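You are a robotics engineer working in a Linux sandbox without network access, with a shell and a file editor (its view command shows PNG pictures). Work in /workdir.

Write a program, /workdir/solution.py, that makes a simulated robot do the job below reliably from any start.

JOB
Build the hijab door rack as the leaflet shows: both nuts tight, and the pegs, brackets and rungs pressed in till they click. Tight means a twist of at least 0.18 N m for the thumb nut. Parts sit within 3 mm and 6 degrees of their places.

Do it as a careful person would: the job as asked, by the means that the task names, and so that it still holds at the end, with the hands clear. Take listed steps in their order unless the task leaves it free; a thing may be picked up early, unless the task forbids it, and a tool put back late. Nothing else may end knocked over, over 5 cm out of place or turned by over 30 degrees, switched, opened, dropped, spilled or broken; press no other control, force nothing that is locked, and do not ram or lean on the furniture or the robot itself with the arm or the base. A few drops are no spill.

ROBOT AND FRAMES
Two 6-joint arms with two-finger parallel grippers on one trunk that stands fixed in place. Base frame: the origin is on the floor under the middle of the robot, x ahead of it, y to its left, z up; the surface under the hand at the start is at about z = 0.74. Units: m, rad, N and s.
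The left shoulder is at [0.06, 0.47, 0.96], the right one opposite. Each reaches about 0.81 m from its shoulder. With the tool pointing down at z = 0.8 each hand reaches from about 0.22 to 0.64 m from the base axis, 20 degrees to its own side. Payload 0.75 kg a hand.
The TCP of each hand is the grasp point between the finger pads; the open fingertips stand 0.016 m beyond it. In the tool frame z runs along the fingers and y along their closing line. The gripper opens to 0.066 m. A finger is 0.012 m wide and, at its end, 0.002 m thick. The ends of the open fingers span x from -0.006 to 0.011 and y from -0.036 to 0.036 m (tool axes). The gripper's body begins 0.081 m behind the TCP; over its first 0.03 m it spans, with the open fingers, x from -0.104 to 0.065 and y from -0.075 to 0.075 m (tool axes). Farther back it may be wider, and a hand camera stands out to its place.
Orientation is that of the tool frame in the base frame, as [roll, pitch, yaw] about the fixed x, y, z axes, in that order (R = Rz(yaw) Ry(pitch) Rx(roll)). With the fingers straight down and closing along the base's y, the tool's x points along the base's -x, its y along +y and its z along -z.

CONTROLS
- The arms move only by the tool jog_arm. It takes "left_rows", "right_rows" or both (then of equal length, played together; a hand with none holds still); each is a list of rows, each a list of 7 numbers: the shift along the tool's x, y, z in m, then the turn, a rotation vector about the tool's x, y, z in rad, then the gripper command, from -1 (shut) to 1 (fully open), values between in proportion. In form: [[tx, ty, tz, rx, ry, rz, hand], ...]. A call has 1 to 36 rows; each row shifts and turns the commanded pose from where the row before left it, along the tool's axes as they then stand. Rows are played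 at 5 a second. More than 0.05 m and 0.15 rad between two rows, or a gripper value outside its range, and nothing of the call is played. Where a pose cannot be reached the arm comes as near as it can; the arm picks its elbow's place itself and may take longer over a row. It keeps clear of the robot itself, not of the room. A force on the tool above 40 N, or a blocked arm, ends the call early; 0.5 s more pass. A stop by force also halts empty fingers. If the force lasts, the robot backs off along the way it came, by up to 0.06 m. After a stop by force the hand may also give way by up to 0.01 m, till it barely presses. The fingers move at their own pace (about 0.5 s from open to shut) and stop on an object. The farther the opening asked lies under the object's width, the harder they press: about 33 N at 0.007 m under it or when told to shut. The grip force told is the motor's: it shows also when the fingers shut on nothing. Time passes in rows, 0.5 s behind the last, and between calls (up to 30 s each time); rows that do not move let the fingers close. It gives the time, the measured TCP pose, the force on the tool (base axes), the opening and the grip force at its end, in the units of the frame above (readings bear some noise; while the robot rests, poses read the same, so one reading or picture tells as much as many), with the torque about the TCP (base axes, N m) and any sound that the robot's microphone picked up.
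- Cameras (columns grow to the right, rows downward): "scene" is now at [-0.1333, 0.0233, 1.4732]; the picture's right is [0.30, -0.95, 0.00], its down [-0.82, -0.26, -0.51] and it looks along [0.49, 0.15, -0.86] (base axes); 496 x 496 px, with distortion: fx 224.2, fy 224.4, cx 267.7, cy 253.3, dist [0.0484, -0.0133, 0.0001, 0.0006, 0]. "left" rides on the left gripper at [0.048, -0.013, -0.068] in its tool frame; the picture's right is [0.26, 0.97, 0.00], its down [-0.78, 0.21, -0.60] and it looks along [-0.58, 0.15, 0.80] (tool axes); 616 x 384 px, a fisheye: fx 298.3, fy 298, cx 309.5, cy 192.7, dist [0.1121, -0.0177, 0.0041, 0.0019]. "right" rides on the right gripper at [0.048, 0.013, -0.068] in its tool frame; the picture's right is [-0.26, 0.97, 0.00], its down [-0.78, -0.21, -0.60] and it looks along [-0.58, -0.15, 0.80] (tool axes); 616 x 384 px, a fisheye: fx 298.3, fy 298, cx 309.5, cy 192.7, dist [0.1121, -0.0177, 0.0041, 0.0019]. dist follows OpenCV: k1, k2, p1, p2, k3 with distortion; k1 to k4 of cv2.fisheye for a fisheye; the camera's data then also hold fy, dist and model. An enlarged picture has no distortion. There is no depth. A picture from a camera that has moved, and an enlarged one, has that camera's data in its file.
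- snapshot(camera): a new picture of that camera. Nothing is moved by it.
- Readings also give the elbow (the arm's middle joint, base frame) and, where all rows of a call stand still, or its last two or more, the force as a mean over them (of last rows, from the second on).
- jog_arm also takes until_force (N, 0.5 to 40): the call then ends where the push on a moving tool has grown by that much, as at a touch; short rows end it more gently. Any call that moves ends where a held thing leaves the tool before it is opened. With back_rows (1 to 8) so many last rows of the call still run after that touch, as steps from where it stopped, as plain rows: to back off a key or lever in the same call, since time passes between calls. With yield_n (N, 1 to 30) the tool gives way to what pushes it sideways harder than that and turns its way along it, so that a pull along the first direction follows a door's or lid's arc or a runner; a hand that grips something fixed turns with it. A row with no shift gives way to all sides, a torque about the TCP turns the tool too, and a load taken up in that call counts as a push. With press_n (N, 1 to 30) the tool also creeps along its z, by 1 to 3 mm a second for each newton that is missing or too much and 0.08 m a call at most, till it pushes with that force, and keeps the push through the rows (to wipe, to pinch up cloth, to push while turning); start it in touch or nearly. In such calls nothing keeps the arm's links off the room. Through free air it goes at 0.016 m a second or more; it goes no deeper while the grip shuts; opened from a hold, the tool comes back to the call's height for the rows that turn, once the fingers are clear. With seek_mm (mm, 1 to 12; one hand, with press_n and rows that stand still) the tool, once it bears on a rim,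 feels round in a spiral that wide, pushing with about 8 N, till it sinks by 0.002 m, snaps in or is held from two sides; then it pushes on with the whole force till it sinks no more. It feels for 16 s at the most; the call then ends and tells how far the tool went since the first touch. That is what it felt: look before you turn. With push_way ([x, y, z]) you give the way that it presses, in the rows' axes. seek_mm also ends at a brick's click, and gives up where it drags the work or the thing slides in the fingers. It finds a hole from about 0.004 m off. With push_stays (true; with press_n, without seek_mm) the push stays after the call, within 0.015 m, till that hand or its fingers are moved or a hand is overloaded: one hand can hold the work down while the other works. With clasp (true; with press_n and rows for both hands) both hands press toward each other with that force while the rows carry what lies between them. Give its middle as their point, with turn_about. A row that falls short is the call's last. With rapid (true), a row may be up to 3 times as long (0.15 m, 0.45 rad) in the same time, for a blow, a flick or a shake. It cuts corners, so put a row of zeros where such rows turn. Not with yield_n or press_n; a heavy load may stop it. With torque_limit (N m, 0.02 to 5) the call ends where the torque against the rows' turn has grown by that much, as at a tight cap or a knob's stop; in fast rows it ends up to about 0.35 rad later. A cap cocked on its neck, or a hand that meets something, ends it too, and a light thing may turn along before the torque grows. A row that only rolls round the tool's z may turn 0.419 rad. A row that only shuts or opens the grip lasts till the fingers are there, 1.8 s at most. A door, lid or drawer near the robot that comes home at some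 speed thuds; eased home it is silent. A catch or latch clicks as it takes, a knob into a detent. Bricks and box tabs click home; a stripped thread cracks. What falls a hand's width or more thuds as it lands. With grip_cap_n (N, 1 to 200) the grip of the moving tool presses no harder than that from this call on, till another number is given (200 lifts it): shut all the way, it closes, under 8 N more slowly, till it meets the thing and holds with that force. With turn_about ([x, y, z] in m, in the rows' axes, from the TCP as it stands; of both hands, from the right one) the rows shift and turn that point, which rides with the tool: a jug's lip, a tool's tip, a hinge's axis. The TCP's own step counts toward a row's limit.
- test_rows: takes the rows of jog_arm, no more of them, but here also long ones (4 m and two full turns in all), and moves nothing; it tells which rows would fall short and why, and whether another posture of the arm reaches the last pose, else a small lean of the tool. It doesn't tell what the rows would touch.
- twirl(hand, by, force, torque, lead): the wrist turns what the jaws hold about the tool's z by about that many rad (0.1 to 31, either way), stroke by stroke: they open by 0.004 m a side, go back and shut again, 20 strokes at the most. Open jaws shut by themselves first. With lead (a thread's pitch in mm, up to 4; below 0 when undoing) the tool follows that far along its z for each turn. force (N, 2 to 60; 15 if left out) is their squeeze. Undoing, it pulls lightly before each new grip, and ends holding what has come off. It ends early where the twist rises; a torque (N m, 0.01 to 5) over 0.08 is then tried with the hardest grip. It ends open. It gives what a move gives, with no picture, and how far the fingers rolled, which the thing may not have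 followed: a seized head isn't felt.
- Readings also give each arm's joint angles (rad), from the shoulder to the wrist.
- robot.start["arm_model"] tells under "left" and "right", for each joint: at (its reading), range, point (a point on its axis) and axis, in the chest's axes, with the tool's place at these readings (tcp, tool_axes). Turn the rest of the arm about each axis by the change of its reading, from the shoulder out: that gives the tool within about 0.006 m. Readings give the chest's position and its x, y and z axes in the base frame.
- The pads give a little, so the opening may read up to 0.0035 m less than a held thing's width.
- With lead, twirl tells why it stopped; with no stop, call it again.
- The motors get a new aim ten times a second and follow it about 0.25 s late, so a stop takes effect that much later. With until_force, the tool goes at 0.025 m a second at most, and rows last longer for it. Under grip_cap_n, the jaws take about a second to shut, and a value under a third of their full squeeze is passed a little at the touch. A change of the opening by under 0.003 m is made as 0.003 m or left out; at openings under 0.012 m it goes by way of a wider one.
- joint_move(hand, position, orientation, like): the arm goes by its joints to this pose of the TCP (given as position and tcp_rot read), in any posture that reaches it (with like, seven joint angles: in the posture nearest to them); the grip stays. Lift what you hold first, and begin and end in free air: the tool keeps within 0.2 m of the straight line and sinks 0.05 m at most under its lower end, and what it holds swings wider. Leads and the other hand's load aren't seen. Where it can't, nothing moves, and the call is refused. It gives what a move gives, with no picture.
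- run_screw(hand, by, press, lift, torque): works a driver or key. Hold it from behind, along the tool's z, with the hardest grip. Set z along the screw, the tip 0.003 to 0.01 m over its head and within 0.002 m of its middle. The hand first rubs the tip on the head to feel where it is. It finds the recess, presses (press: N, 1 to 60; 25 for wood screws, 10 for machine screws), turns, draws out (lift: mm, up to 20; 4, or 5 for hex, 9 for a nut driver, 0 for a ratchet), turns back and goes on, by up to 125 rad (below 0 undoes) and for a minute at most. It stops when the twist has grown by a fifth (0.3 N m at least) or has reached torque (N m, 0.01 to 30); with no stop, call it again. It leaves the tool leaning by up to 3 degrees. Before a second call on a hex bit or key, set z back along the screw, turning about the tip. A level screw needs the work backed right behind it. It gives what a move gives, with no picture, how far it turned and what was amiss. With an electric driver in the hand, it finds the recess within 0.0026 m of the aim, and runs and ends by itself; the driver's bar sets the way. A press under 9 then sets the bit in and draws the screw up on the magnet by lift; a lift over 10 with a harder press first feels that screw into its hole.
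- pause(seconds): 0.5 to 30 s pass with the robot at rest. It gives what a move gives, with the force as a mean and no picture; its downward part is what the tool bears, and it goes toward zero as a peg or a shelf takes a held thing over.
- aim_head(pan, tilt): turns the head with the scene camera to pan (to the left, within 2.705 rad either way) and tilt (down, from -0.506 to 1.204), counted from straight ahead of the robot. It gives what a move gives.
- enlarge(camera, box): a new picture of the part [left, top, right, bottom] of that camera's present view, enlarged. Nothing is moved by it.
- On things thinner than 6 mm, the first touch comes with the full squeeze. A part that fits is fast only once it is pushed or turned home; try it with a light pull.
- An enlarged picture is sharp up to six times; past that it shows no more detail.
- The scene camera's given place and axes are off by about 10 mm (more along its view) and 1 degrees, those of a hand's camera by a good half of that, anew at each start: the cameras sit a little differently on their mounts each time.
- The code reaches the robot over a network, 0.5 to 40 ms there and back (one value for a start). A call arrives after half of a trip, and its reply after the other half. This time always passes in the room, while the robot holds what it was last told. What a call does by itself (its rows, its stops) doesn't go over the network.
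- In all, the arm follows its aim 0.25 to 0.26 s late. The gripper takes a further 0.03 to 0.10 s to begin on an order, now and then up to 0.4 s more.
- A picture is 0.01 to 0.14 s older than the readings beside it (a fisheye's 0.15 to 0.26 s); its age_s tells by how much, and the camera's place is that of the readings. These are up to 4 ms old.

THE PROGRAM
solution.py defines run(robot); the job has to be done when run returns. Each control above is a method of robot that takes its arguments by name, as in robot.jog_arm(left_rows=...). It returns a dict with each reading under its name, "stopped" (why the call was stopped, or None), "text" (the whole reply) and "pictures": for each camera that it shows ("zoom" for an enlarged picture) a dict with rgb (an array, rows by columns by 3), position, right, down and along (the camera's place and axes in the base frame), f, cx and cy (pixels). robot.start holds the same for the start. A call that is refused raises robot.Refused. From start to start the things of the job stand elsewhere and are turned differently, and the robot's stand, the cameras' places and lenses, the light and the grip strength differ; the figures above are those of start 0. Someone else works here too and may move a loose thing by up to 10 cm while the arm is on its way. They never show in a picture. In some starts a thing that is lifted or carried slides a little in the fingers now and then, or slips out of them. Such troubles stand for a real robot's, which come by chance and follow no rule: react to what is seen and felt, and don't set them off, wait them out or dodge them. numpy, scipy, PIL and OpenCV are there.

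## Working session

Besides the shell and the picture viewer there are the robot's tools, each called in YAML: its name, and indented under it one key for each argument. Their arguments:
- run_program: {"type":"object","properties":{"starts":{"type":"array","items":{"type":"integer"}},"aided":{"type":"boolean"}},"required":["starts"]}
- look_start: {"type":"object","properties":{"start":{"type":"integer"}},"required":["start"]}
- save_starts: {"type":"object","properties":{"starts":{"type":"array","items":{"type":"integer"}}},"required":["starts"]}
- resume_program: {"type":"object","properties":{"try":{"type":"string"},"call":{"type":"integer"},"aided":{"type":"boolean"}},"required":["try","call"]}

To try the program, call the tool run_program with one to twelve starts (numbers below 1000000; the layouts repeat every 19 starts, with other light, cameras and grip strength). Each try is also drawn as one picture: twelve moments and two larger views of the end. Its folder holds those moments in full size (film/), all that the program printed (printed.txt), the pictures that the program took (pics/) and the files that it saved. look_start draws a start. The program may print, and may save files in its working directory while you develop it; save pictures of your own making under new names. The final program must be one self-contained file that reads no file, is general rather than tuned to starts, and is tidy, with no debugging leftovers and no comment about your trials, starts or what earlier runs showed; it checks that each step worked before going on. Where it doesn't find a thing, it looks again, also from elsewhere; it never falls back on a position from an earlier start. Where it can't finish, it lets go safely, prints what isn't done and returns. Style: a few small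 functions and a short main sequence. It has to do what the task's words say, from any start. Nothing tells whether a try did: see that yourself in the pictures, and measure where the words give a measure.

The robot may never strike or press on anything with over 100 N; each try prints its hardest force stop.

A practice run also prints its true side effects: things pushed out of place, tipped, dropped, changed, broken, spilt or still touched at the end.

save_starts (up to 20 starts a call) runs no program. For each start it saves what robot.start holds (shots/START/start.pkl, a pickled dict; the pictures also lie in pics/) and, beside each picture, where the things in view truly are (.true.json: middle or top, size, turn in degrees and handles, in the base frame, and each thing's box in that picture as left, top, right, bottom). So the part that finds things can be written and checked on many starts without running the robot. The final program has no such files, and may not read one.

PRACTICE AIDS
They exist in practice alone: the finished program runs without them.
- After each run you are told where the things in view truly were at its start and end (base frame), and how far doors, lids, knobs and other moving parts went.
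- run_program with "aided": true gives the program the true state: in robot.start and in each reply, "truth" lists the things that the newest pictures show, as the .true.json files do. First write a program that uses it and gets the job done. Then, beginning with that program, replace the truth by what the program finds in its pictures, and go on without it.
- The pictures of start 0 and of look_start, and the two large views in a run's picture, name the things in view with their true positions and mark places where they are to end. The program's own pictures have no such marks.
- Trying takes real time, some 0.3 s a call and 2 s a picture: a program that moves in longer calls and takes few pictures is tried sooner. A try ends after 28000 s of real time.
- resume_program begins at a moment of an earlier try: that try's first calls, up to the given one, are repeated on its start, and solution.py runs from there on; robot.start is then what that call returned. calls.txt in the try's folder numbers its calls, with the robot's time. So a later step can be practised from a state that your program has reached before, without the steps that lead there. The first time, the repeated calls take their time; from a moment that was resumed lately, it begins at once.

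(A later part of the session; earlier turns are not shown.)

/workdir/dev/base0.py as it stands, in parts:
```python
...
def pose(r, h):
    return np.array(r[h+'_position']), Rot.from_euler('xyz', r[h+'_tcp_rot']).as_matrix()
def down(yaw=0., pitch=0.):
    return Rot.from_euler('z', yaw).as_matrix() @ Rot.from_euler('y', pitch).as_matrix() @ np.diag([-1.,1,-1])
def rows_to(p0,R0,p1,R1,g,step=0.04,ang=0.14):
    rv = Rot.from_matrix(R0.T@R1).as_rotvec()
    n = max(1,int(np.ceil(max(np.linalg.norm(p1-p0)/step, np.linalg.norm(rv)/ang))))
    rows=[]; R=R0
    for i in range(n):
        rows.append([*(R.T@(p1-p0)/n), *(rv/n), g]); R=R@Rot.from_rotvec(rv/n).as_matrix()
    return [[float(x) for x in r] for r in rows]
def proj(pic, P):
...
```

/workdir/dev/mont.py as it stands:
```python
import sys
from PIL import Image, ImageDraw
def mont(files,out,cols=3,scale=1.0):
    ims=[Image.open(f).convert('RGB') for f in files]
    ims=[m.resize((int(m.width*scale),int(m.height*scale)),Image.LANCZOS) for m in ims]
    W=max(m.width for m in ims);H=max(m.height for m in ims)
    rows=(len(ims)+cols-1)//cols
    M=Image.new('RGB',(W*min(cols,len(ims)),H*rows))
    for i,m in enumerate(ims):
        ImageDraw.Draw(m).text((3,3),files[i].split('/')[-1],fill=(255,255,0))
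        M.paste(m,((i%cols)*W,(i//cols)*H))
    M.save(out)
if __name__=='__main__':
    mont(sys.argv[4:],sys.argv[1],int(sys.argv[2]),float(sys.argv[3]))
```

View /workdir/pics/m.png

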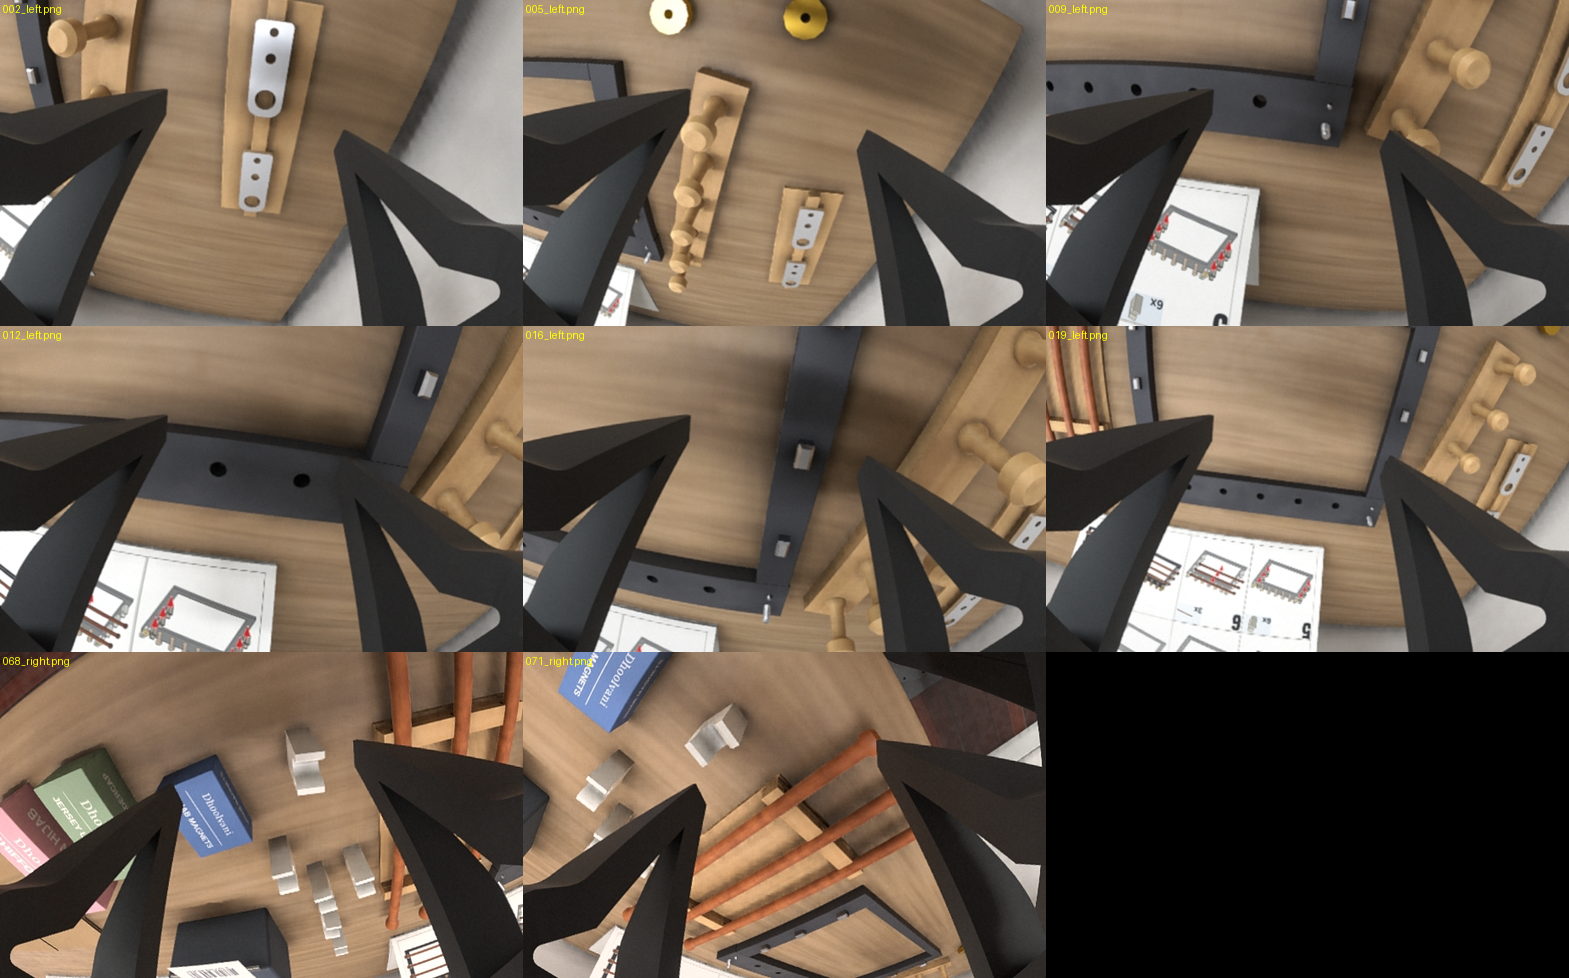

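View /workdir/pics/m2.png

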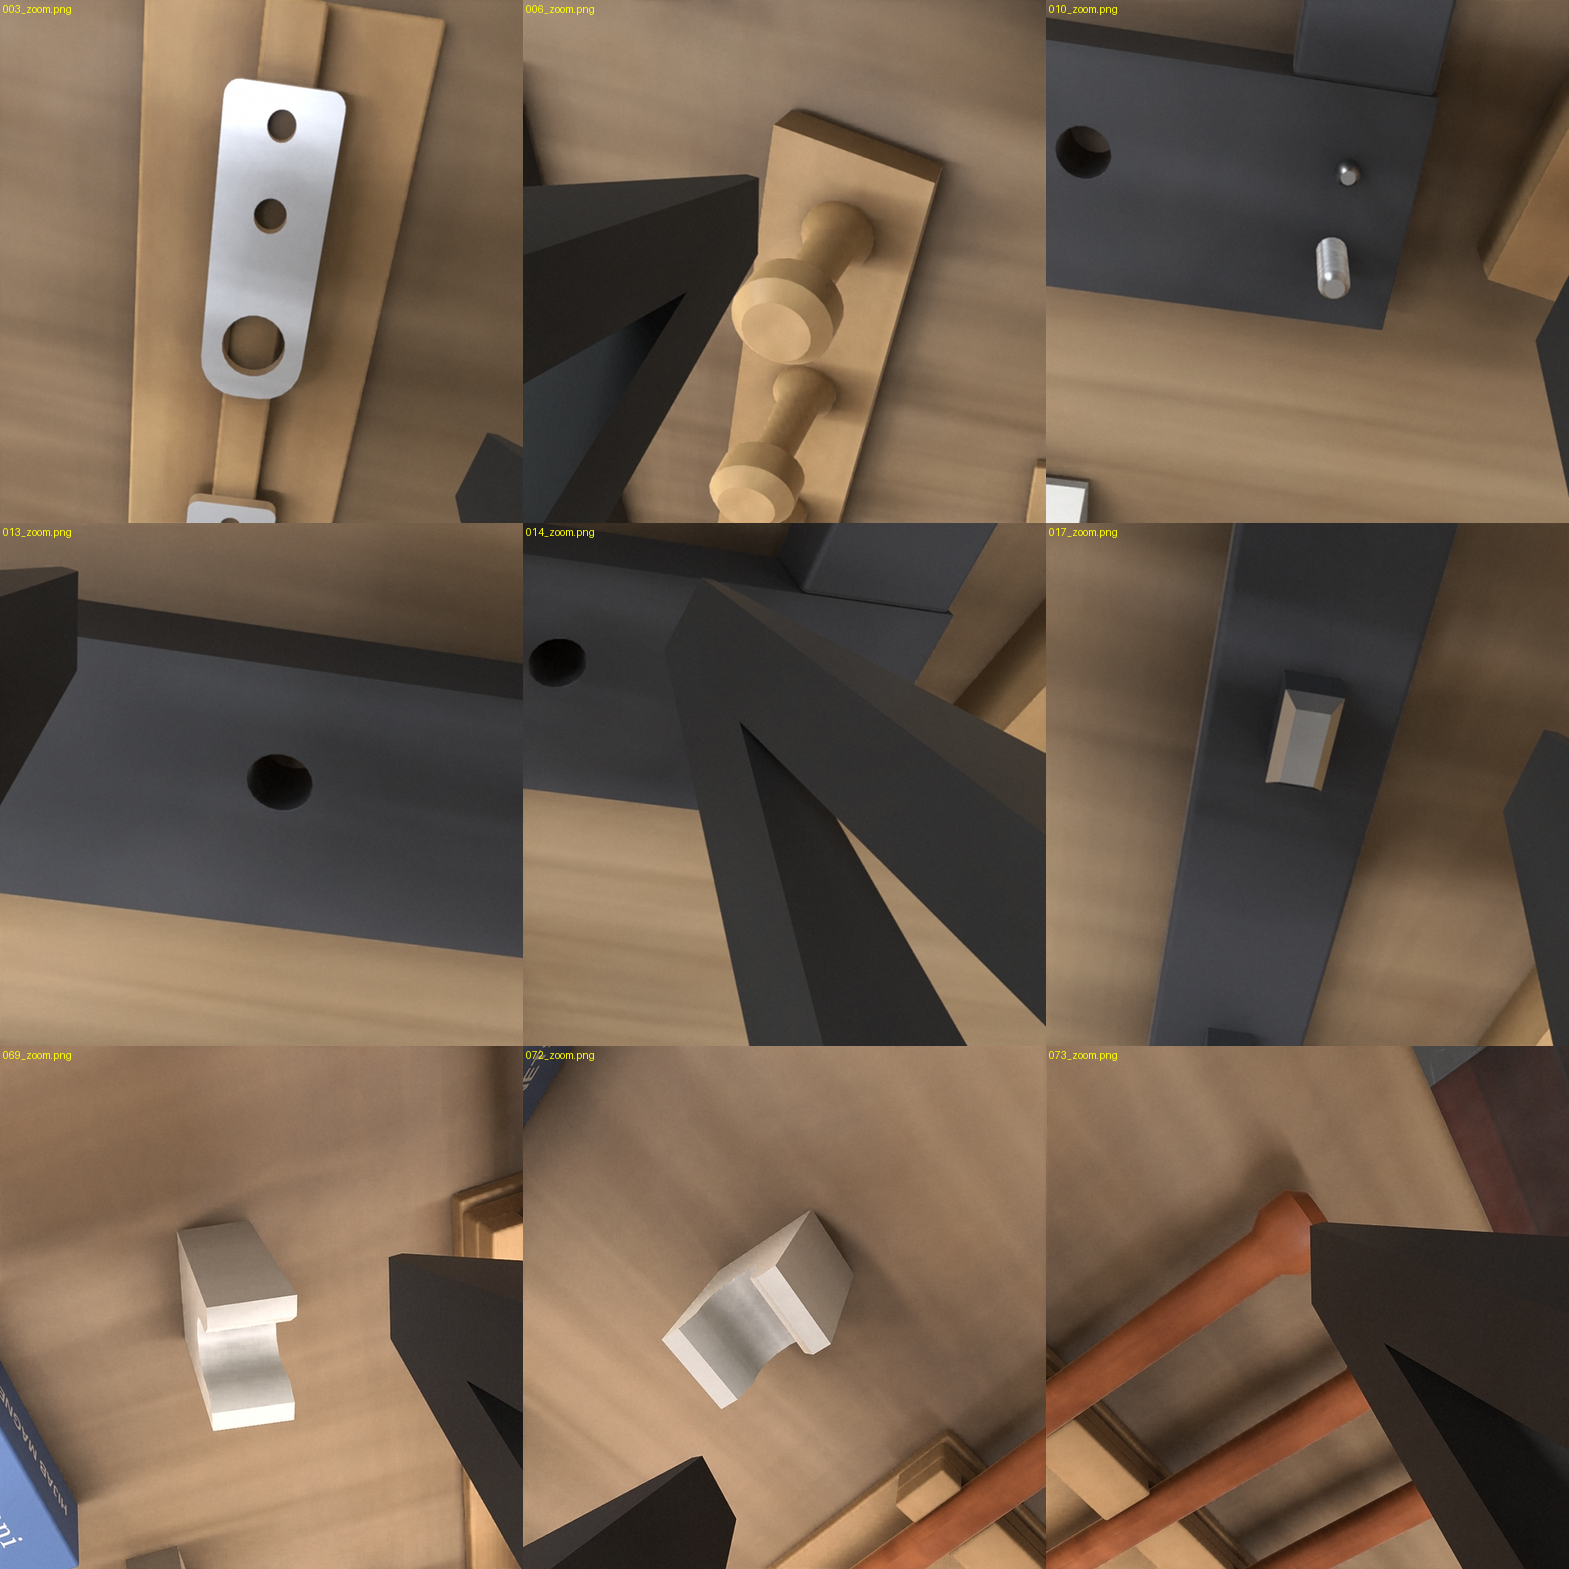

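```bash
cd /workdir; cat > dev/util.py <<'EOF'
import json, numpy as np, cv2
from PIL import Image
from scipy.spatial.transform import Rotation as Rot
def load(f):
    f=f.replace('.png','')
    d=json.load(open(f+'.json'))
    d={k:(np.array(v) if isinstance(v,list) else v) for k,v in d.items()}
    d['rgb']=np.array(Image.open(f+'.png').convert('RGB'))
    return d
def grid(f,box,out,s=4,step=10):
    im=Image.open(f).convert('RGB').crop(box); im=np.array(im.resize((im.width*s,im.height*s),Image.BICUBIC))
    im=np.ascontiguousarray(im)
    for x in range((box[0]+step-1)//step*step,box[2],step):
        X=int((x-box[0]+.5)*s); cv2.line(im,(X,0),(X,8),(255,255,0),1)
        if x%(2*step)==0: cv2.putText(im,str(x),(X-10,20),0,0.35,(255,255,0))
    for y in range((box[1]+step-1)//step*step,box[3],step):
        Y=int((y-box[1]+.5)*s); cv2.line(im,(0,Y),(8,Y),(255,255,0),1)
        if y%(2*step)==0: cv2.putText(im,str(y),(10,Y+3),0,0.35,(255,255,0))
    Image.fromarray(im).save(out)
EOF
python3 - <<'EOF'
import sys; sys.path.insert(0,'dev')
from util import *
p=load('runs/004_start0/pics/009_zoom'); print({k:v for k,v in p.items() if k!='rgb'})
print(open('runs/005_start0/pics/010_zoom.json').read()); print(open('runs/005_start0/pics/009_left.json').read())
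# picks from the montage (scale 1.6, offset 793)
m=lambda x,y:((x-793)/1.6,y/1.6)
corners=np.array([m(979,207),m(1502,259),m(1462,640),m(837,563)])
obj=np.array([[-.164,.135,.012],[.164,.135,.012],[.164,-.135,.012],[-.164,-.135,.012]])
K=np.array([[p['f'],0,p['cx']],[0,p['f'],p['cy']],[0,0,1]])
ok,rv,tv=cv2.solvePnP(obj,corners,K,None,flags=cv2.SOLVEPNP_IPPE)
R=cv2.Rodrigues(rv)[0]; C=-R.T@tv.ravel(); print(C, cv2.projectPoints(obj,rv,tv,K,None)[0].reshape(-1,2)-corners)
def bp(uv,z):
    d=R.T@np.linalg.solve(K,[*uv,1]); return np.round((C+d*(z-C[2])/d[2])*1000,1)
for n,uv,z in [('h1',m(1067,249),.012),('h2',m(1147,257),.012),('h3',m(1228,266),.012),('h4',m(1310,274),.012),('h5',m(1392,282),.012),
 ('inTL',m(1002,267),.012),('inTR',m(1452,314),.012),('inBL',m(893,545),.012),('inBR',m(1415,608),.012),('barL',m(958,263),.012),('barR',m(1497,318),.012),
 ('studLbase',m(994,228),.012),('studLtop',m(991,210),.03),('studRbase',m(1478,276),.012),('studRtop',m(1479,258),.03),('pinL',m(986,245),.012),('pinR',m(1476,296),.012),
 ('t1',m(954,316),.02),('t2',m(919,401),.02),('t3',m(882,494),.02),('t4',m(1467,370),.02),('t5',m(1456,461),.02),('t6',m(1445,560),.02),('BRfoot',m(1461,652),0),('BLfoot',m(838,577),0)]:
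    print(n,bp(uv,z))
EOF
```

```text
{'position': array([-0.1116,  0.0194,  1.4985]), 'right': array([ 0.1984, -0.9801,  0.    ]), 'down': array([-0.6675, -0.1351, -0.7322]), 'along': array([ 0.7177,  0.1453, -0.6811]), 'f': 1116.2, 'cx': 330.6, 'cy': 121.1, 'age_s': 0.02}
{"position": [0.5258, 0.3366, 0.9236], "right": [-0.2499, 0.9682, 0.0121], "down": [0.7784, 0.1935, 0.5972], "along": [0.5759, 0.1587, -0.8019], "f": 1105.7, "cx": 262.1, "cy": 458.0, "age_s": 0.196}
{"position": [0.5258, 0.3366, 0.9236], "right": [-0.2499, 0.9682, 0.0121], "down": [0.7784, 0.1935, 0.5972], "along": [0.5759, 0.1587, -0.8019], "f": 298.3, "cx": 309.5, "cy": 192.7, "fy": 298.0, "dist": [0.1121, -0.0177, 0.0041, 0.0019], "model": "fisheye", "age_s": 0.199}
[ 0.15920386 -0.09756203 -0.99420821] [[ -35.14668592  261.53637504]
 [  -4.42575894  223.24161065]
 [   9.70439793 -315.81159588]
 [  43.71344284 -253.93326448]]
h1 [-72.2 -78.7  12. ]
h2 [-26.  -72.6  12. ]
h3 [ 20.3 -65.9  12. ]
h4 [ 66.8 -59.9  12. ]
h5 [113.  -53.9  12. ]
inTL [-110.4  -69.6   12. ]
inTR [146.1 -34.9  12. ]
inBL [-179.9   88.4   12. ]
inBR [119.4 129.7  12. ]
barL [-136.1  -72.8   12. ]
barR [171.2 -31.9  12. ]
studLbase [-114.3  -92.2   12. ]
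studLtop [-120.6 -102.6   30. ]
studRbase [161.4 -55.7  12. ]
studRtop [162.4 -65.2  30. ]
pinL [-119.3  -82.6   12. ]
pinR [159.9 -44.6  12. ]
t1 [-141.9  -41.9   20. ]
t2 [-164.3    6.7   20. ]
t3 [-188.2   60.2   20. ]
t4 [153.3  -2.5  20. ]
t5 [145.3  48.8  20. ]
t6 [137.1 104.6  20. ]
BRfoot [144.5 151.7   0. ]
BLfoot [-208.7  103.8    0. ]
```

```bash
cd /workdir; python3 - <<'EOF'
import sys; sys.path.insert(0,'dev')
from util import *
p=load('runs/004_start0/pics/009_zoom')
m=lambda x,y:((x-793)/1.6,y/1.6)
corners=np.array([m(979,207),m(1502,259),m(1462,640),m(837,563)])
obj=np.array([[-.164,.135,.012],[.164,.135,.012],[.164,-.135,.012],[-.164,-.135,.012]])
K=np.array([[p['f'],0,p['cx']],[0,p['f'],p['cy']],[0,0,1]])
ok,rv,tv=cv2.solvePnP(obj,corners,K,None,flags=cv2.SOLVEPNP_SQPNP)
rv,tv=cv2.solvePnPRefineLM(obj,corners,K,None,rv,tv)
R=cv2.Rodrigues(rv)[0]; C=-R.T@tv.ravel(); print(C, cv2.projectPoints(obj,rv,tv,K,None)[0].reshape(-1,2)-corners)
def bp(uv,z):
    d=R.T@np.linalg.solve(K,[*uv,1]); return np.round((C+d*(z-C[2])/d[2])*1000,1)
for n,uv,z in [('h1',m(1067,249),.012),('h2',m(1147,257),.012),('h3',m(1228,266),.012),('h4',m(1310,274),.012),('h5',m(1392,282),.012),
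 ('inTL',m(1002,267),.012),('inTR',m(1452,314),.012),('inBL',m(893,545),.012),('inBR',m(1415,608),.012),('barL',m(958,263),.012),('barR',m(1497,318),.012),
 ('studLbase',m(994,228),.012),('studLtop',m(991,210),.03),('studRbase',m(1478,276),.012),('studRtop',m(1479,258),.03),('pinL',m(986,245),.012),('pinR',m(1476,296),.012),
 ('t1',m(954,316),.02),('t2',m(919,401),.02),('t3',m(882,494),.02),('t4',m(1467,370),.02),('t5',m(1456,461),.02),('t6',m(1445,560),.02),('BRfoot',m(1461,652),0),('BLfoot',m(838,577),0)]:
    print(n,bp(uv,z))
EOF
cat dev/base0.py - > solution.py <<'EOF'
import pickle,time
def run(robot):
    r = robot.start
    cmd={h:pose(r,h) for h in ('left','right')}
    def go(h,p,R,g=1):
        nonlocal r
        rows=rows_to(*cmd[h],np.array(p),R,g)+[[0,0,0,0,0,0,g]]
        while rows:
            r = robot.jog_arm(**{h+'_rows':rows[:36]}); rows=rows[36:]
        cmd[h]=(np.array(p),R)
        q,Q=pose(r,h)
        print(h,p,'err',np.round((q-p)*1000,1),np.round(np.degrees(Rot.from_matrix(Q@R.T).as_rotvec()),1),r['stopped'],r['time_s'],r[h+'_finger_gap'])
    def look(h,P,w,snap=True):
        pic=robot.snapshot(camera=h)['pictures'][h]
        for Q in P:
            u,v=proj(pic,Q)
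            try:
                z=robot.enlarge(camera=h, box=[int(u-w),int(v-w),int(u+w),int(v+w)])
            except robot.Refused as e: print('ref',e)
    # side views: camera pitched so that it looks nearly level
    go('right',[0.3,-0.4,1.05],down())
    go('left',[0.50,0.25,0.90],down(0,-0.9)); 
    go('left',[0.57,0.33,0.80],down(0,-0.9)); look('left',[[0.613,0.372,0.76],[0.61,0.27,0.755]],50)
    go('left',[0.43,0.34,0.795],down(0,-1.2)); look('left',[[0.47,0.365,0.755]],50)
    go('left',[0.45,0.30,0.84],down(0.8,-0.9))
    go('left',[0.45,0.32,0.795],down(0.8,-1.0)); look('left',[[0.47,0.365,0.755],[0.486,0.442,0.773]],50)
    go('left',[0.40,0.45,0.90],down(0,0))
    go('left',[0.30,0.50,0.82],down(0,0)); look('left',[[0.30,0.53,0.745],[0.31,0.43,0.745]],60)
    go('left',[0.35,0.50,0.90],down(0,0))
    go('right',[0.33,-0.25,0.95],down(0.9,-0.5))
    go('right',[0.345,-0.215,0.82],down(1.3,-0.7)); look('right',[[0.359,-0.174,0.761],[0.45,-0.1,0.76]],70)
    go('right',[0.33,-0.25,0.95],down(0.9,-0.5))
    go('right',[0.3,-0.4,1.05],down())
    r=robot.aim_head(pan=0.0,tilt=0.9); robot.snapshot(camera='scene')
    print(robot.test_rows(left_rows=[[-0.4,0,0,0,0,0,1]])['text'])
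    print(robot.test_rows(left_rows=[[-0.1,0,0,0,0,0,1]]))
EOF
```

```text
[ 0.16655389 -0.63380123  0.79594158] [[ 0.88241895 -0.14190059]
 [-0.81713662 -0.10192086]
 [ 0.43803939  0.06645801]
 [-0.48756441  0.13569681]]
h1 [-100.8  106.2   12. ]
h2 [-50.5 106.4  12. ]
h3 [ -0.  105.8  12. ]
h4 [ 50.4 106.1  12. ]
h5 [100.4 106.4  12. ]
inTL [-136.3   85.7   12. ]
inTR [138.6  85.4  12. ]
inBL [-138.2 -119.8   12. ]
inBR [ 138.3 -119.7   12. ]
barL [-163.8   85.3   12. ]
barR [165.3  85.9  12. ]
studLbase [-150.3  117.8   12. ]
studLtop [-149.2  115.5   30. ]
studRbase [151.4 118.6  12. ]
studRtop [151.2 116.2  30. ]
pinL [-151.1  102.6   12. ]
pinR [151.6 101.9  12. ]
t1 [-150.3   35.7   20. ]
t2 [-151.1  -29.4   20. ]
t3 [-151.2  -94.3   20. ]
t4 [151.3  36.3  20. ]
t5 [150.8 -29.2  20. ]
t6 [150.9 -93.9  20. ]
BRfoot [ 163.7 -134.4    0. ]
BLfoot [-165.2 -135.5    0. ]
```

run_program:
  starts: [0]
  aided: true

```text
start 0: the program ran to its end; ended at 26 s after 31 calls; force stops 0; side effects: none; picture: runs/006_start0/film.png
truly, at the start (base frame, m): rack frame middle [0.501, 0.216, 0.755], turned -87.0 degrees; hanging plate middle [0.499, 0.559, 0.755], turned -85.0 degrees; hanging plate middle [0.596, 0.568, 0.755], turned -85.0 degrees; rung bracket middle [0.448, -0.211, 0.761], turned -89.0 degrees; rung bracket middle [0.359, -0.174, 0.761], turned -100.0 degrees; rung bracket middle [0.494, -0.184, 0.761], turned -83.0 degrees; rung bracket middle [0.483, -0.146, 0.761], turned -86.0 degrees; rung bracket middle [0.612, -0.178, 0.761], turned -90.0 degrees; rung bracket middle [0.554, -0.183, 0.761], turned -98.0 degrees; rung middle [0.455, -0.009, 0.759], turned 1.0 degrees; rung middle [0.456, -0.057, 0.759], turned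 1.0 degrees; rung middle [0.456, -0.105, 0.759], turned 1.0 degrees; scarf peg middle [0.379, 0.457, 0.773], turned 82.0 degrees; scarf peg middle [0.432, 0.45, 0.773], turned 82.0 degrees; scarf peg middle [0.486, 0.442, 0.773], turned 82.0 degrees; scarf peg middle [0.539, 0.435, 0.773], turned 82.0 degrees
truly, at the end (base frame, m): rack frame middle [0.501, 0.216, 0.755], turned -87.0 degrees; hanging plate middle [0.499, 0.559, 0.755], turned -85.0 degrees; hanging plate middle [0.596, 0.568, 0.755], turned -85.0 degrees; rung bracket middle [0.448, -0.211, 0.761], turned -89.0 degrees; rung bracket middle [0.359, -0.174, 0.761], turned -100.0 degrees; rung bracket middle [0.494, -0.184, 0.761], turned -83.0 degrees; rung bracket middle [0.483, -0.146, 0.761], turned -86.0 degrees; rung bracket middle [0.612, -0.178, 0.761], turned -90.0 degrees; rung bracket middle [0.554, -0.183, 0.761], turned -98.0 degrees; rung middle [0.455, -0.009, 0.759], turned 1.0 degrees; rung middle [0.456, -0.057, 0.759], turned 1.0 degrees; rung middle [0.456, -0.105, 0.759], turned 1.0 degrees; scarf peg middle [0.379, 0.457, 0.773], turned 82.0 degrees; scarf peg middle [0.432, 0.45, 0.773], turned 82.0 degrees; scarf peg middle [0.486, 0.442, 0.773], turned 82.0 degrees; scarf peg middle [0.539, 0.435, 0.773], turned 82.0 degrees
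short: row 1 (row 1: the arm is stretched; short by 0.137 m and 0.0 rad; no clear posture reaches the last pose from here)
{'stopped': None, 'text': 'every row is in reach', 'every row is in reach': '', 'truth': [{'name': 'rack frame', 'centre': [0.501, 0.216, 0.755], 'size': [0.328, 0.27, 0.03], 'yaw': -87.0, 'tilt': 0, 'foot_top_z': [0.74, 0.77]}, {'name': 'hanging plate', 'centre': [0.499, 0.559, 0.755], 'size': [0.024, 0.066, 0.004], 'yaw': -85.0, 'tilt': 0, 'foot_top_z': [0.753, 0.757]}, {'name': 'hanging plate', 'centre': [0.596, 0.568, 0.755], 'size': [0.024, 0.066, 0.004], 'yaw': -85.0, 'tilt': 0, 'foot_top_z': [0.753, 0.757]}, {'name': 'rung bracket', 'centre': [0.448, -0.211, 0.761], 'size': [0.016, 0.026, 0.042], 'yaw': -89.0, 'tilt': 0, 'foot_top_z': [0.74, 0.782]}, {'name': 'rung bracket', 'centre': [0.359, -0.174, 0.761], 'size': [0.016, 0.026, 0.042], 'yaw': -100.0, 'tilt': 0, 'foot_top_z': [0.74, 0.782]}, {'name': 'rung bracket', 'centre': [0.494, -0.184, 0.761], 'size': [0.016, 0.026, 0.042], 'yaw': -83.0, 'tilt': 0, 'foot_top_z': [0.74, 0.782]}, {'name': 'rung bracket', 'centre': [0.483, -0.146, 0.761], 'size': [0.016, 0.026, 0.042], 'yaw': -86.0, 'tilt': 0, 'foot_top_z': [0.74, 0.782]}, {'name': 'rung bracket', 'centre': [0.612, -0.178, 0.761], 'size': [0.016, 0.026, 0.042], 'yaw': -90.0, 'tilt': 0, 'foot_top_z': [0.74, 0.782]}, {'name': 'rung bracket', 'centre': [0.554, -0.183, 0.761], 'size': [0.016, 0.026, 0.042], 'yaw': -98.0, 'tilt': 0, 'foot_top_z': [0.74, 0.782]}, {'name': 'rung', 'centre': [0.455, -0.009, 0.759], 'size': [0.344, 0.018, 0.018], 'yaw': 1.0, 'tilt': 0, 'foot_top_z': [0.75, 0.768]}, {'name': 'rung', 'centre': [0.456, -0.057, 0.759], 'size': [0.344, 0.018, 0.018], 'yaw': 1.0, 'tilt': 0, 'foot_top_z': [0.75, 0.768]}, {'name': 'rung',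 'centre': [0.456, -0.105, 0.759], 'size': [0.344, 0.018, 0.018], 'yaw': 1.0, 'tilt': 0, 'foot_top_z': [0.75, 0.768]}, {'name': 'scarf peg', 'centre': [0.379, 0.457, 0.773], 'size': [0.021, 0.021, 0.061], 'yaw': 82.0, 'tilt': 0, 'foot_top_z': [0.743, 0.804]}, {'name': 'scarf peg', 'centre': [0.432, 0.45, 0.773], 'size': [0.021, 0.021, 0.061], 'yaw': 82.0, 'tilt': 0, 'foot_top_z': [0.743, 0.804]}, {'name': 'scarf peg', 'centre': [0.486, 0.442, 0.773], 'size': [0.021, 0.021, 0.061], 'yaw': 82.0, 'tilt': 0, 'foot_top_z': [0.743, 0.804]}, {'name': 'scarf peg', 'centre': [0.539, 0.435, 0.773], 'size': [0.021, 0.021, 0.061], 'yaw': 82.0, 'tilt': 0, 'foot_top_z': [0.743, 0.804]}], 'pictures': {}}
```

```bash
cd /workdir; head -16 runs/006_start0/printed.txt | cut -c1-200; P=runs/006_start0/pics; ls $P/*png | tr '\n' ' '; python3 dev/mont.py pics/m2.png 3 0.85 $P/*zoom.png
```

```text
right [0.3, -0.4, 1.05] err [0.6 2.8 0.3] [ 0.8  0.1 -0.1] None 2.5 0.0661
left [0.5, 0.25, 0.9] err [5.3 3.  5.3] [-0.3 -0.2  0.3] None 4.7 0.0661
left [0.57, 0.33, 0.8] err [-2.7  1.7 -1.3] [ 0.1  0.6 -0.2] None 6.2 0.0661
left [0.43, 0.34, 0.795] err [26.3 -4.2  7.6] [0.4 2.7 0.1] None 7.6 0.0661
left [0.45, 0.3, 0.84] err [23.3 -3.   2. ] [0.3 2.6 0.3] None 9.8 0.0661
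left [0.45, 0.32, 0.795] err [23.6 -7.   5.8] [-0.1  2.6  0.3] None 11.0 0.0661
left [0.4, 0.45, 0.9] err [21.5 -6.1  2.4] [0.1 2.8 0.1] None 13.7 0.0661
left [0.3, 0.5, 0.82] err [ 22.3 -10.6   6.9] [-0.2  2.8  0.3] None 15.2 0.0661
ref -5 is not a number from 0 to 384
left [0.35, 0.5, 0.9] err [19.8 -7.2  0.2] [-0.2  3.6  0.2] None 16.6 0.0661
right [0.33, -0.25, 0.95] err [ 1.9 -1.6  5.2] [ 0.9 -0.2 -0.6] None 19.0 0.0661
right [0.345, -0.215, 0.82] err [-4.9  1.1  3.8] [ 0.5  0.1 -0. ] None 20.5 0.0661
right [0.33, -0.25, 0.95] err [-2.4 -2.7 -4.6] [0.2 0.6 0.1] None 22.1 0.0661
right [0.3, -0.4, 1.05] err [-6.   1.9 -2.5] [1.1 0.6 0.5] None 24.5 0.0661
left hand would fall short: row 1 (row 1: the arm is stretched; short by 0.137 m and 0.0 rad; no clear posture reaches the last pose from here)
{'stopped': None, 'text': 'every row is in reach', 'every row is in reach': '', 'truth': [{'name': 'rack frame', 'centre': [0.501, 0.216, 0.755], 'size': [0.328, 0.27, 0.03], 'yaw': -87.0, 'tilt': 0, 
runs/006_start0/pics/000_left.png runs/006_start0/pics/000_right.png runs/006_start0/pics/000_scene.png runs/006_start0/pics/005_left.png runs/006_start0/pics/006_zoom.png runs/006_start0/pics/007_zoom.png runs/006_start0/pics/009_left.png runs/006_start0/pics/010_zoom.png runs/006_start0/pics/013_left.png runs/006_start0/pics/014_zoom.png runs/006_start0/pics/015_zoom.png runs/006_start0/pics/019_left.png runs/006_start0/pics/020_zoom.png runs/006_start0/pics/025_right.png runs/006_start0/pics/026_zoom.png runs/006_start0/pics/027_zoom.png runs/006_start0/pics/032_scene.png 
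```

View /workdir/pics/m2.png

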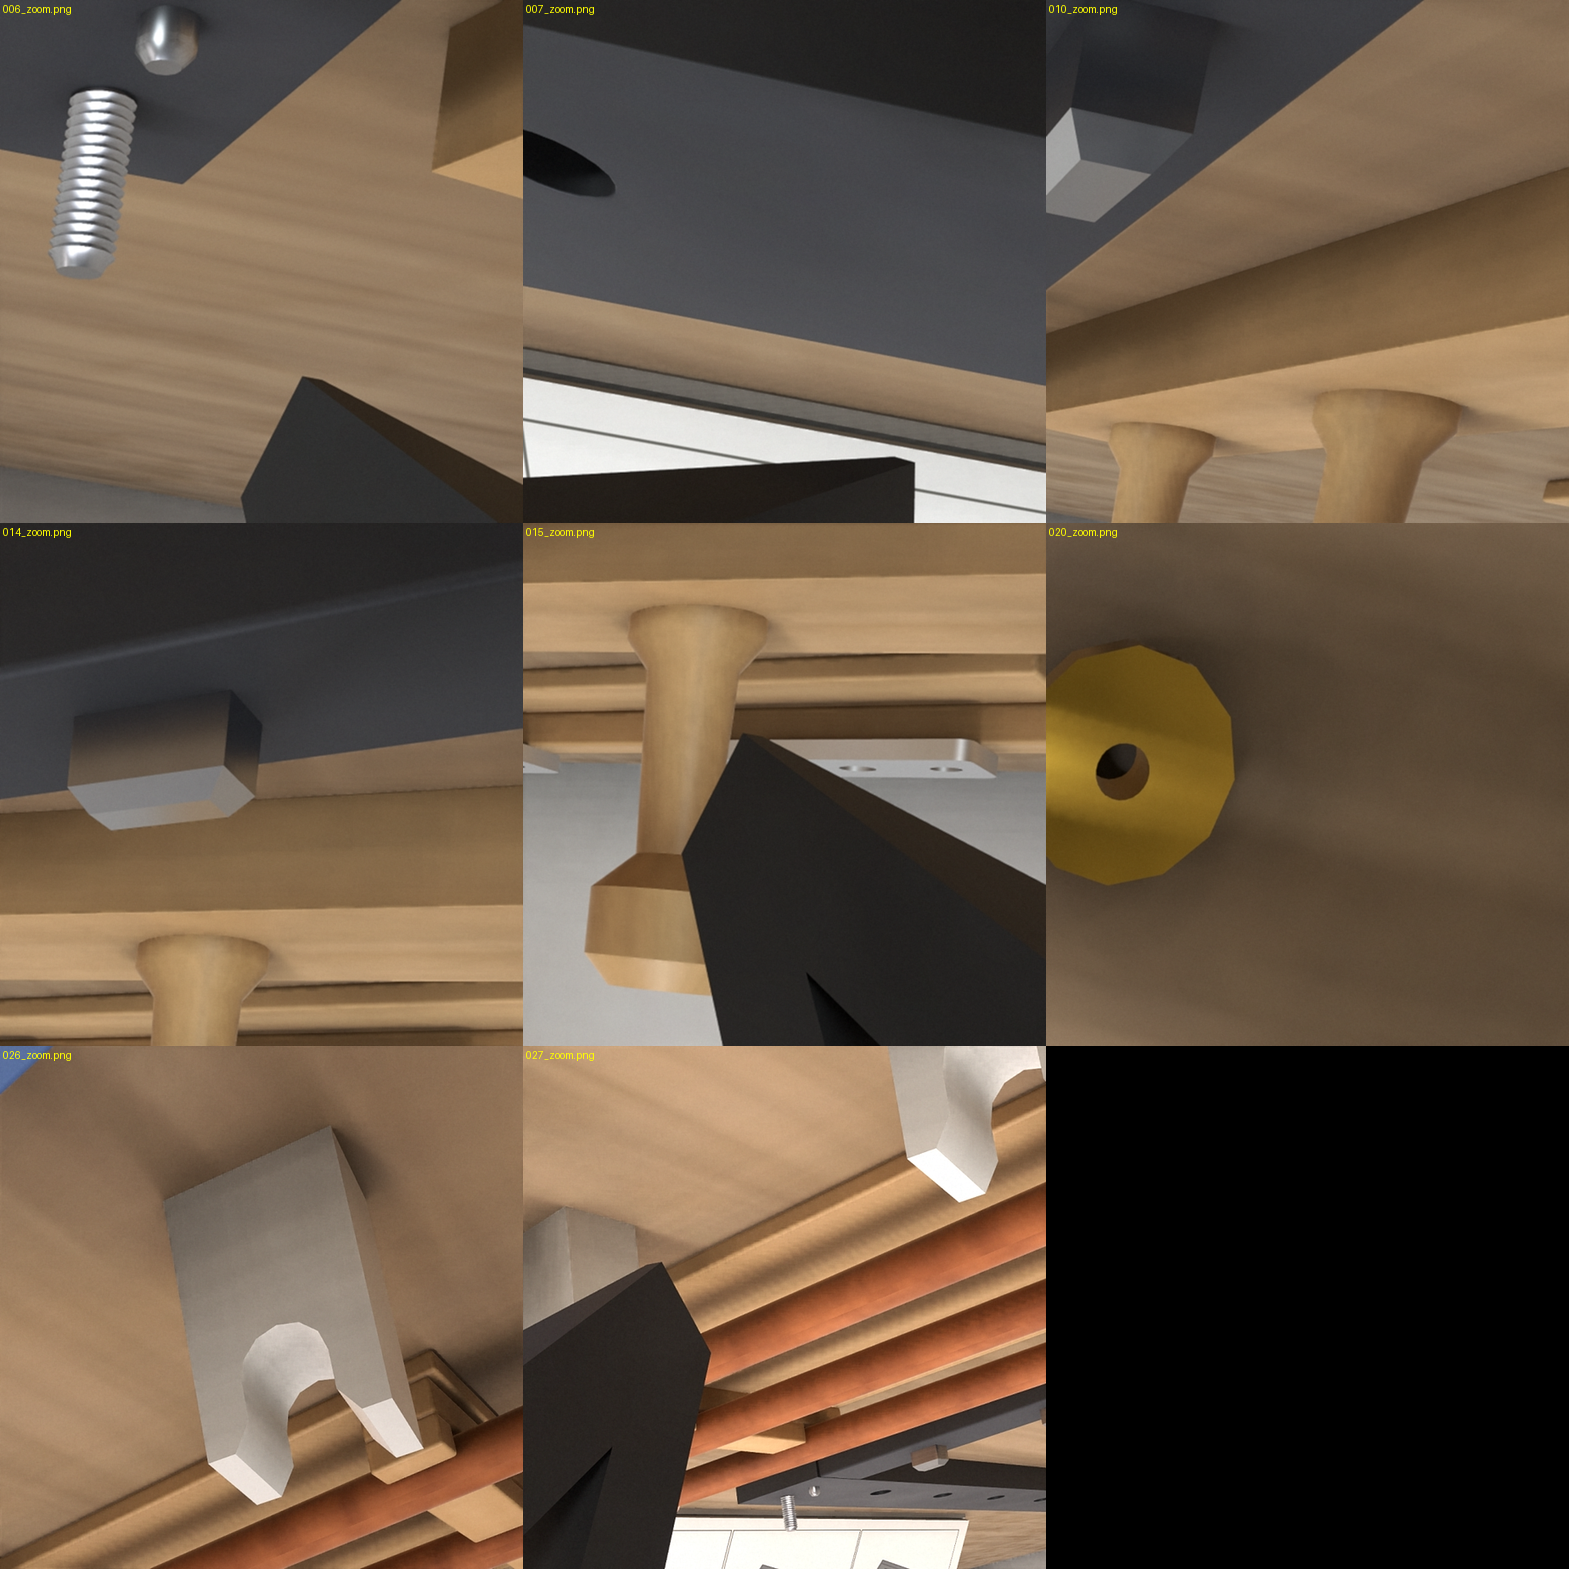

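```bash
cd /workdir; cat dev/base0.py - > solution.py <<'EOF'
import pickle,time
def run(robot):
    r = robot.start
    cmd={h:pose(r,h) for h in ('left','right')}
    def go(h,p,R,g=1):
        nonlocal r
        rows=rows_to(*cmd[h],np.array(p),R,g)+[[0,0,0,0,0,0,g]]
        while rows:
            r = robot.jog_arm(**{h+'_rows':rows[:36]}); rows=rows[36:]
        cmd[h]=(np.array(p),R)
    def zoom(P,w):
        u,v=proj(pic,P); robot.enlarge(camera='scene', box=[int(u-w),int(v-w),int(u+w),int(v+w)])
    go('right',[0.3,-0.4,1.05],down())
    r=robot.aim_head(pan=0.3,tilt=0.8); pic=robot.snapshot(camera='scene')['pictures']['scene']
    zoom([0.25,0.3,0.75],90)
    go('left',[0.33,0.15,1.1],down(np.pi/2)); zoom([0.33,0.15,1.2],55); print(r['left_position'],r['left_tcp_rot'])
    go('left',[0.33,0.15,1.1],down(0)); zoom([0.33,0.15,1.2],55)
    go('left',[0.33,0.15,1.1],down(-np.pi/2),-1); zoom([0.33,0.15,1.2],55); robot.snapshot(camera='left')
    go('left',[0.33,0.15,1.1],down(-np.pi/2),-0.4);robot.snapshot(camera='left')
    print(r['text'])
    r=robot.joint_move(hand='left',position=[0.4,0.3,0.95],orientation=[3.1416,0,3.1416]); print(r['text'])
    r=robot.pause(seconds=2); print(r['text'])
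EOF
```

```text
(no output)
```

run_program:
  starts: [0]

```text
start 0: the program ran to its end; ended at 19 s after 15 calls; force stops 0; side effects: none; picture: runs/007_start0/film.png
truly, at the start (base frame, m): rack frame middle [0.501, 0.216, 0.755], turned -87.0 degrees; hanging plate middle [0.499, 0.559, 0.755], turned -85.0 degrees; hanging plate middle [0.596, 0.568, 0.755], turned -85.0 degrees; rung bracket middle [0.448, -0.211, 0.761], turned -89.0 degrees; rung bracket middle [0.359, -0.174, 0.761], turned -100.0 degrees; rung bracket middle [0.494, -0.184, 0.761], turned -83.0 degrees; rung bracket middle [0.483, -0.146, 0.761], turned -86.0 degrees; rung bracket middle [0.612, -0.178, 0.761], turned -90.0 degrees; rung bracket middle [0.554, -0.183, 0.761], turned -98.0 degrees; rung middle [0.455, -0.009, 0.759], turned 1.0 degrees; rung middle [0.456, -0.057, 0.759], turned 1.0 degrees; rung middle [0.456, -0.105, 0.759], turned 1.0 degrees; scarf peg middle [0.379, 0.457, 0.773], turned 82.0 degrees; scarf peg middle [0.432, 0.45, 0.773], turned 82.0 degrees; scarf peg middle [0.486, 0.442, 0.773], turned 82.0 degrees; scarf peg middle [0.539, 0.435, 0.773], turned 82.0 degrees
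truly, at the end (base frame, m): rack frame middle [0.501, 0.216, 0.755], turned -87.0 degrees; hanging plate middle [0.499, 0.559, 0.755], turned -85.0 degrees; hanging plate middle [0.596, 0.568, 0.755], turned -85.0 degrees; rung bracket middle [0.448, -0.211, 0.761], turned -89.0 degrees; rung bracket middle [0.359, -0.174, 0.761], turned -100.0 degrees; rung bracket middle [0.494, -0.184, 0.761], turned -83.0 degrees; rung bracket middle [0.483, -0.146, 0.761], turned -86.0 degrees; rung bracket middle [0.612, -0.178, 0.761], turned -90.0 degrees; rung bracket middle [0.554, -0.183, 0.761], turned -98.0 degrees; rung middle [0.455, -0.009, 0.759], turned 1.0 degrees; rung middle [0.456, -0.057, 0.759], turned 1.0 degrees; rung middle [0.456, -0.105, 0.759], turned 1.0 degrees; scarf peg middle [0.379, 0.457, 0.773], turned 82.0 degrees; scarf peg middle [0.432, 0.45, 0.773], turned 82.0 degrees; scarf peg middle [0.486, 0.442, 0.773], turned 82.0 degrees; scarf peg middle [0.539, 0.435, 0.773], turned 82.0 degrees
9, 1.0986] [3.14, 0.007, -1.572]
time_s: 14.5
left_position: [0.3316, 0.1504, 1.1002]
left_tcp_rot: [3.138, -0.004, 1.574]
left_contact_force: [2.1, 0.0, 0.4]
left_mean force: [0.84, -0.93, 0.69]
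left_ft_torque: [-0.11, -0.01, 0.08]
left_finger_gap: 0.0199
left_grip_force: 0.1
left_joint angles: [0.869, 0.229, 0.0, 1.138, -0.005, 1.777, -0.7]
left_elbow: [0.141, 0.3741, 1.2392]
right_position: [0.2994, -0.3976, 1.0498]
right_tcp_rot: [3.129, -0.004, 3.14]
right_contact_force: [2.5, 2.4, 0.8]
right_mean force: [1.86, 1.3, 0.63]
right_ft_torque: [-0.04, -0.06, -0.06]
right_finger_gap: 0.0661
right_grip_force: 0.0
right_joint angles: [0.283, -0.36, 0.0, 1.97, 0.012, 1.531, 0.283]
right_elbow: [0.0121, -0.4839, 1.2621]
left joints allow a turn about the tool's z of: [2.269, -3.665]
chest position: [-0.0, -0.0001, 0.9598]
chest axes: [[1.0, 0.0, 0.0], [0.0, 1.0, 0.0], [0.0, 0.0, 1.0]]
head pan, tilt: [0.3, 0.801]
time_s: 16.1
left_position: [0.3983, 0.2994, 0.9407]
left_tcp_rot: [3.128, -0.021, 3.133]
left_contact_force: [4.6, -2.6, 0.4]
left_ft_torque: [0.06, 0.0, -0.05]
left_finger_gap: 0.0199
left_grip_force: 0.0
left_joint angles: [0.468, 0.152, 0.0, 1.785, -0.002, 1.23, 0.459]
left_elbow: [0.153, 0.4229, 1.2478]
right_position: [0.2993, -0.3977, 1.0497]
right_tcp_rot: [3.129, -0.004, 3.14]
right_contact_force: [1.7, 1.4, 0.7]
right_ft_torque: [-0.02, -0.06, -0.08]
right_finger_gap: 0.0661
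right_grip_force: 0.2
right_joint angles: [0.283, -0.36, 0.0, 1.972, 0.012, 1.531, 0.283]
right_elbow: [0.0121, -0.4839, 1.2621]
chest position: [-0.0, -0.0001, 0.9598]
chest axes: [[1.0, 0.0, 0.0], [0.0, 1.0, 0.0], [0.0, 0.0, 1.0]]
head pan, tilt: [0.3, 0.801]
time_s: 18.6
left_position: [0.3974, 0.2997, 0.9402]
left_tcp_rot: [3.128, -0.023, 3.133]
left_contact_force: [2.5, -1.8, -0.4]
left_mean force: [3.04, -1.67, -0.56]
left_ft_torque: [-0.03, -0.05, -0.05]
left_finger_gap: 0.0199
left_grip_force: 0.0
left_joint angles: [0.468, 0.15, 0.0, 1.789, -0.002, 1.23, 0.459]
left_elbow: [0.153, 0.4229, 1.2478]
right_position: [0.299, -0.398, 1.05]
right_tcp_rot: [3.129, -0.004, 3.14]
right_contact_force: [2.8, 1.1, 0.4]
right_mean force: [1.72, 1.19, 0.49]
right_ft_torque: [-0.05, -0.02, -0.05]
right_finger_gap: 0.0661
right_grip_force: 0.0
right_joint angles: [0.283, -0.36, 0.0, 1.972, 0.012, 1.531, 0.283]
right_elbow: [0.0121, -0.4839, 1.2621]
chest position: [-0.0, -0.0001, 0.9598]
chest axes: [[1.0, 0.0, 0.0], [0.0, 1.0, 0.0], [0.0, 0.0, 1.0]]
head pan, tilt: [0.3, 0.801]
```

```bash
cd /workdir; P=runs/007_start0/pics; python3 dev/mont.py pics/m2.png 3 1 $P/*zoom.png $P/0[1-9]?_left.png
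```

```text
(no output)
```

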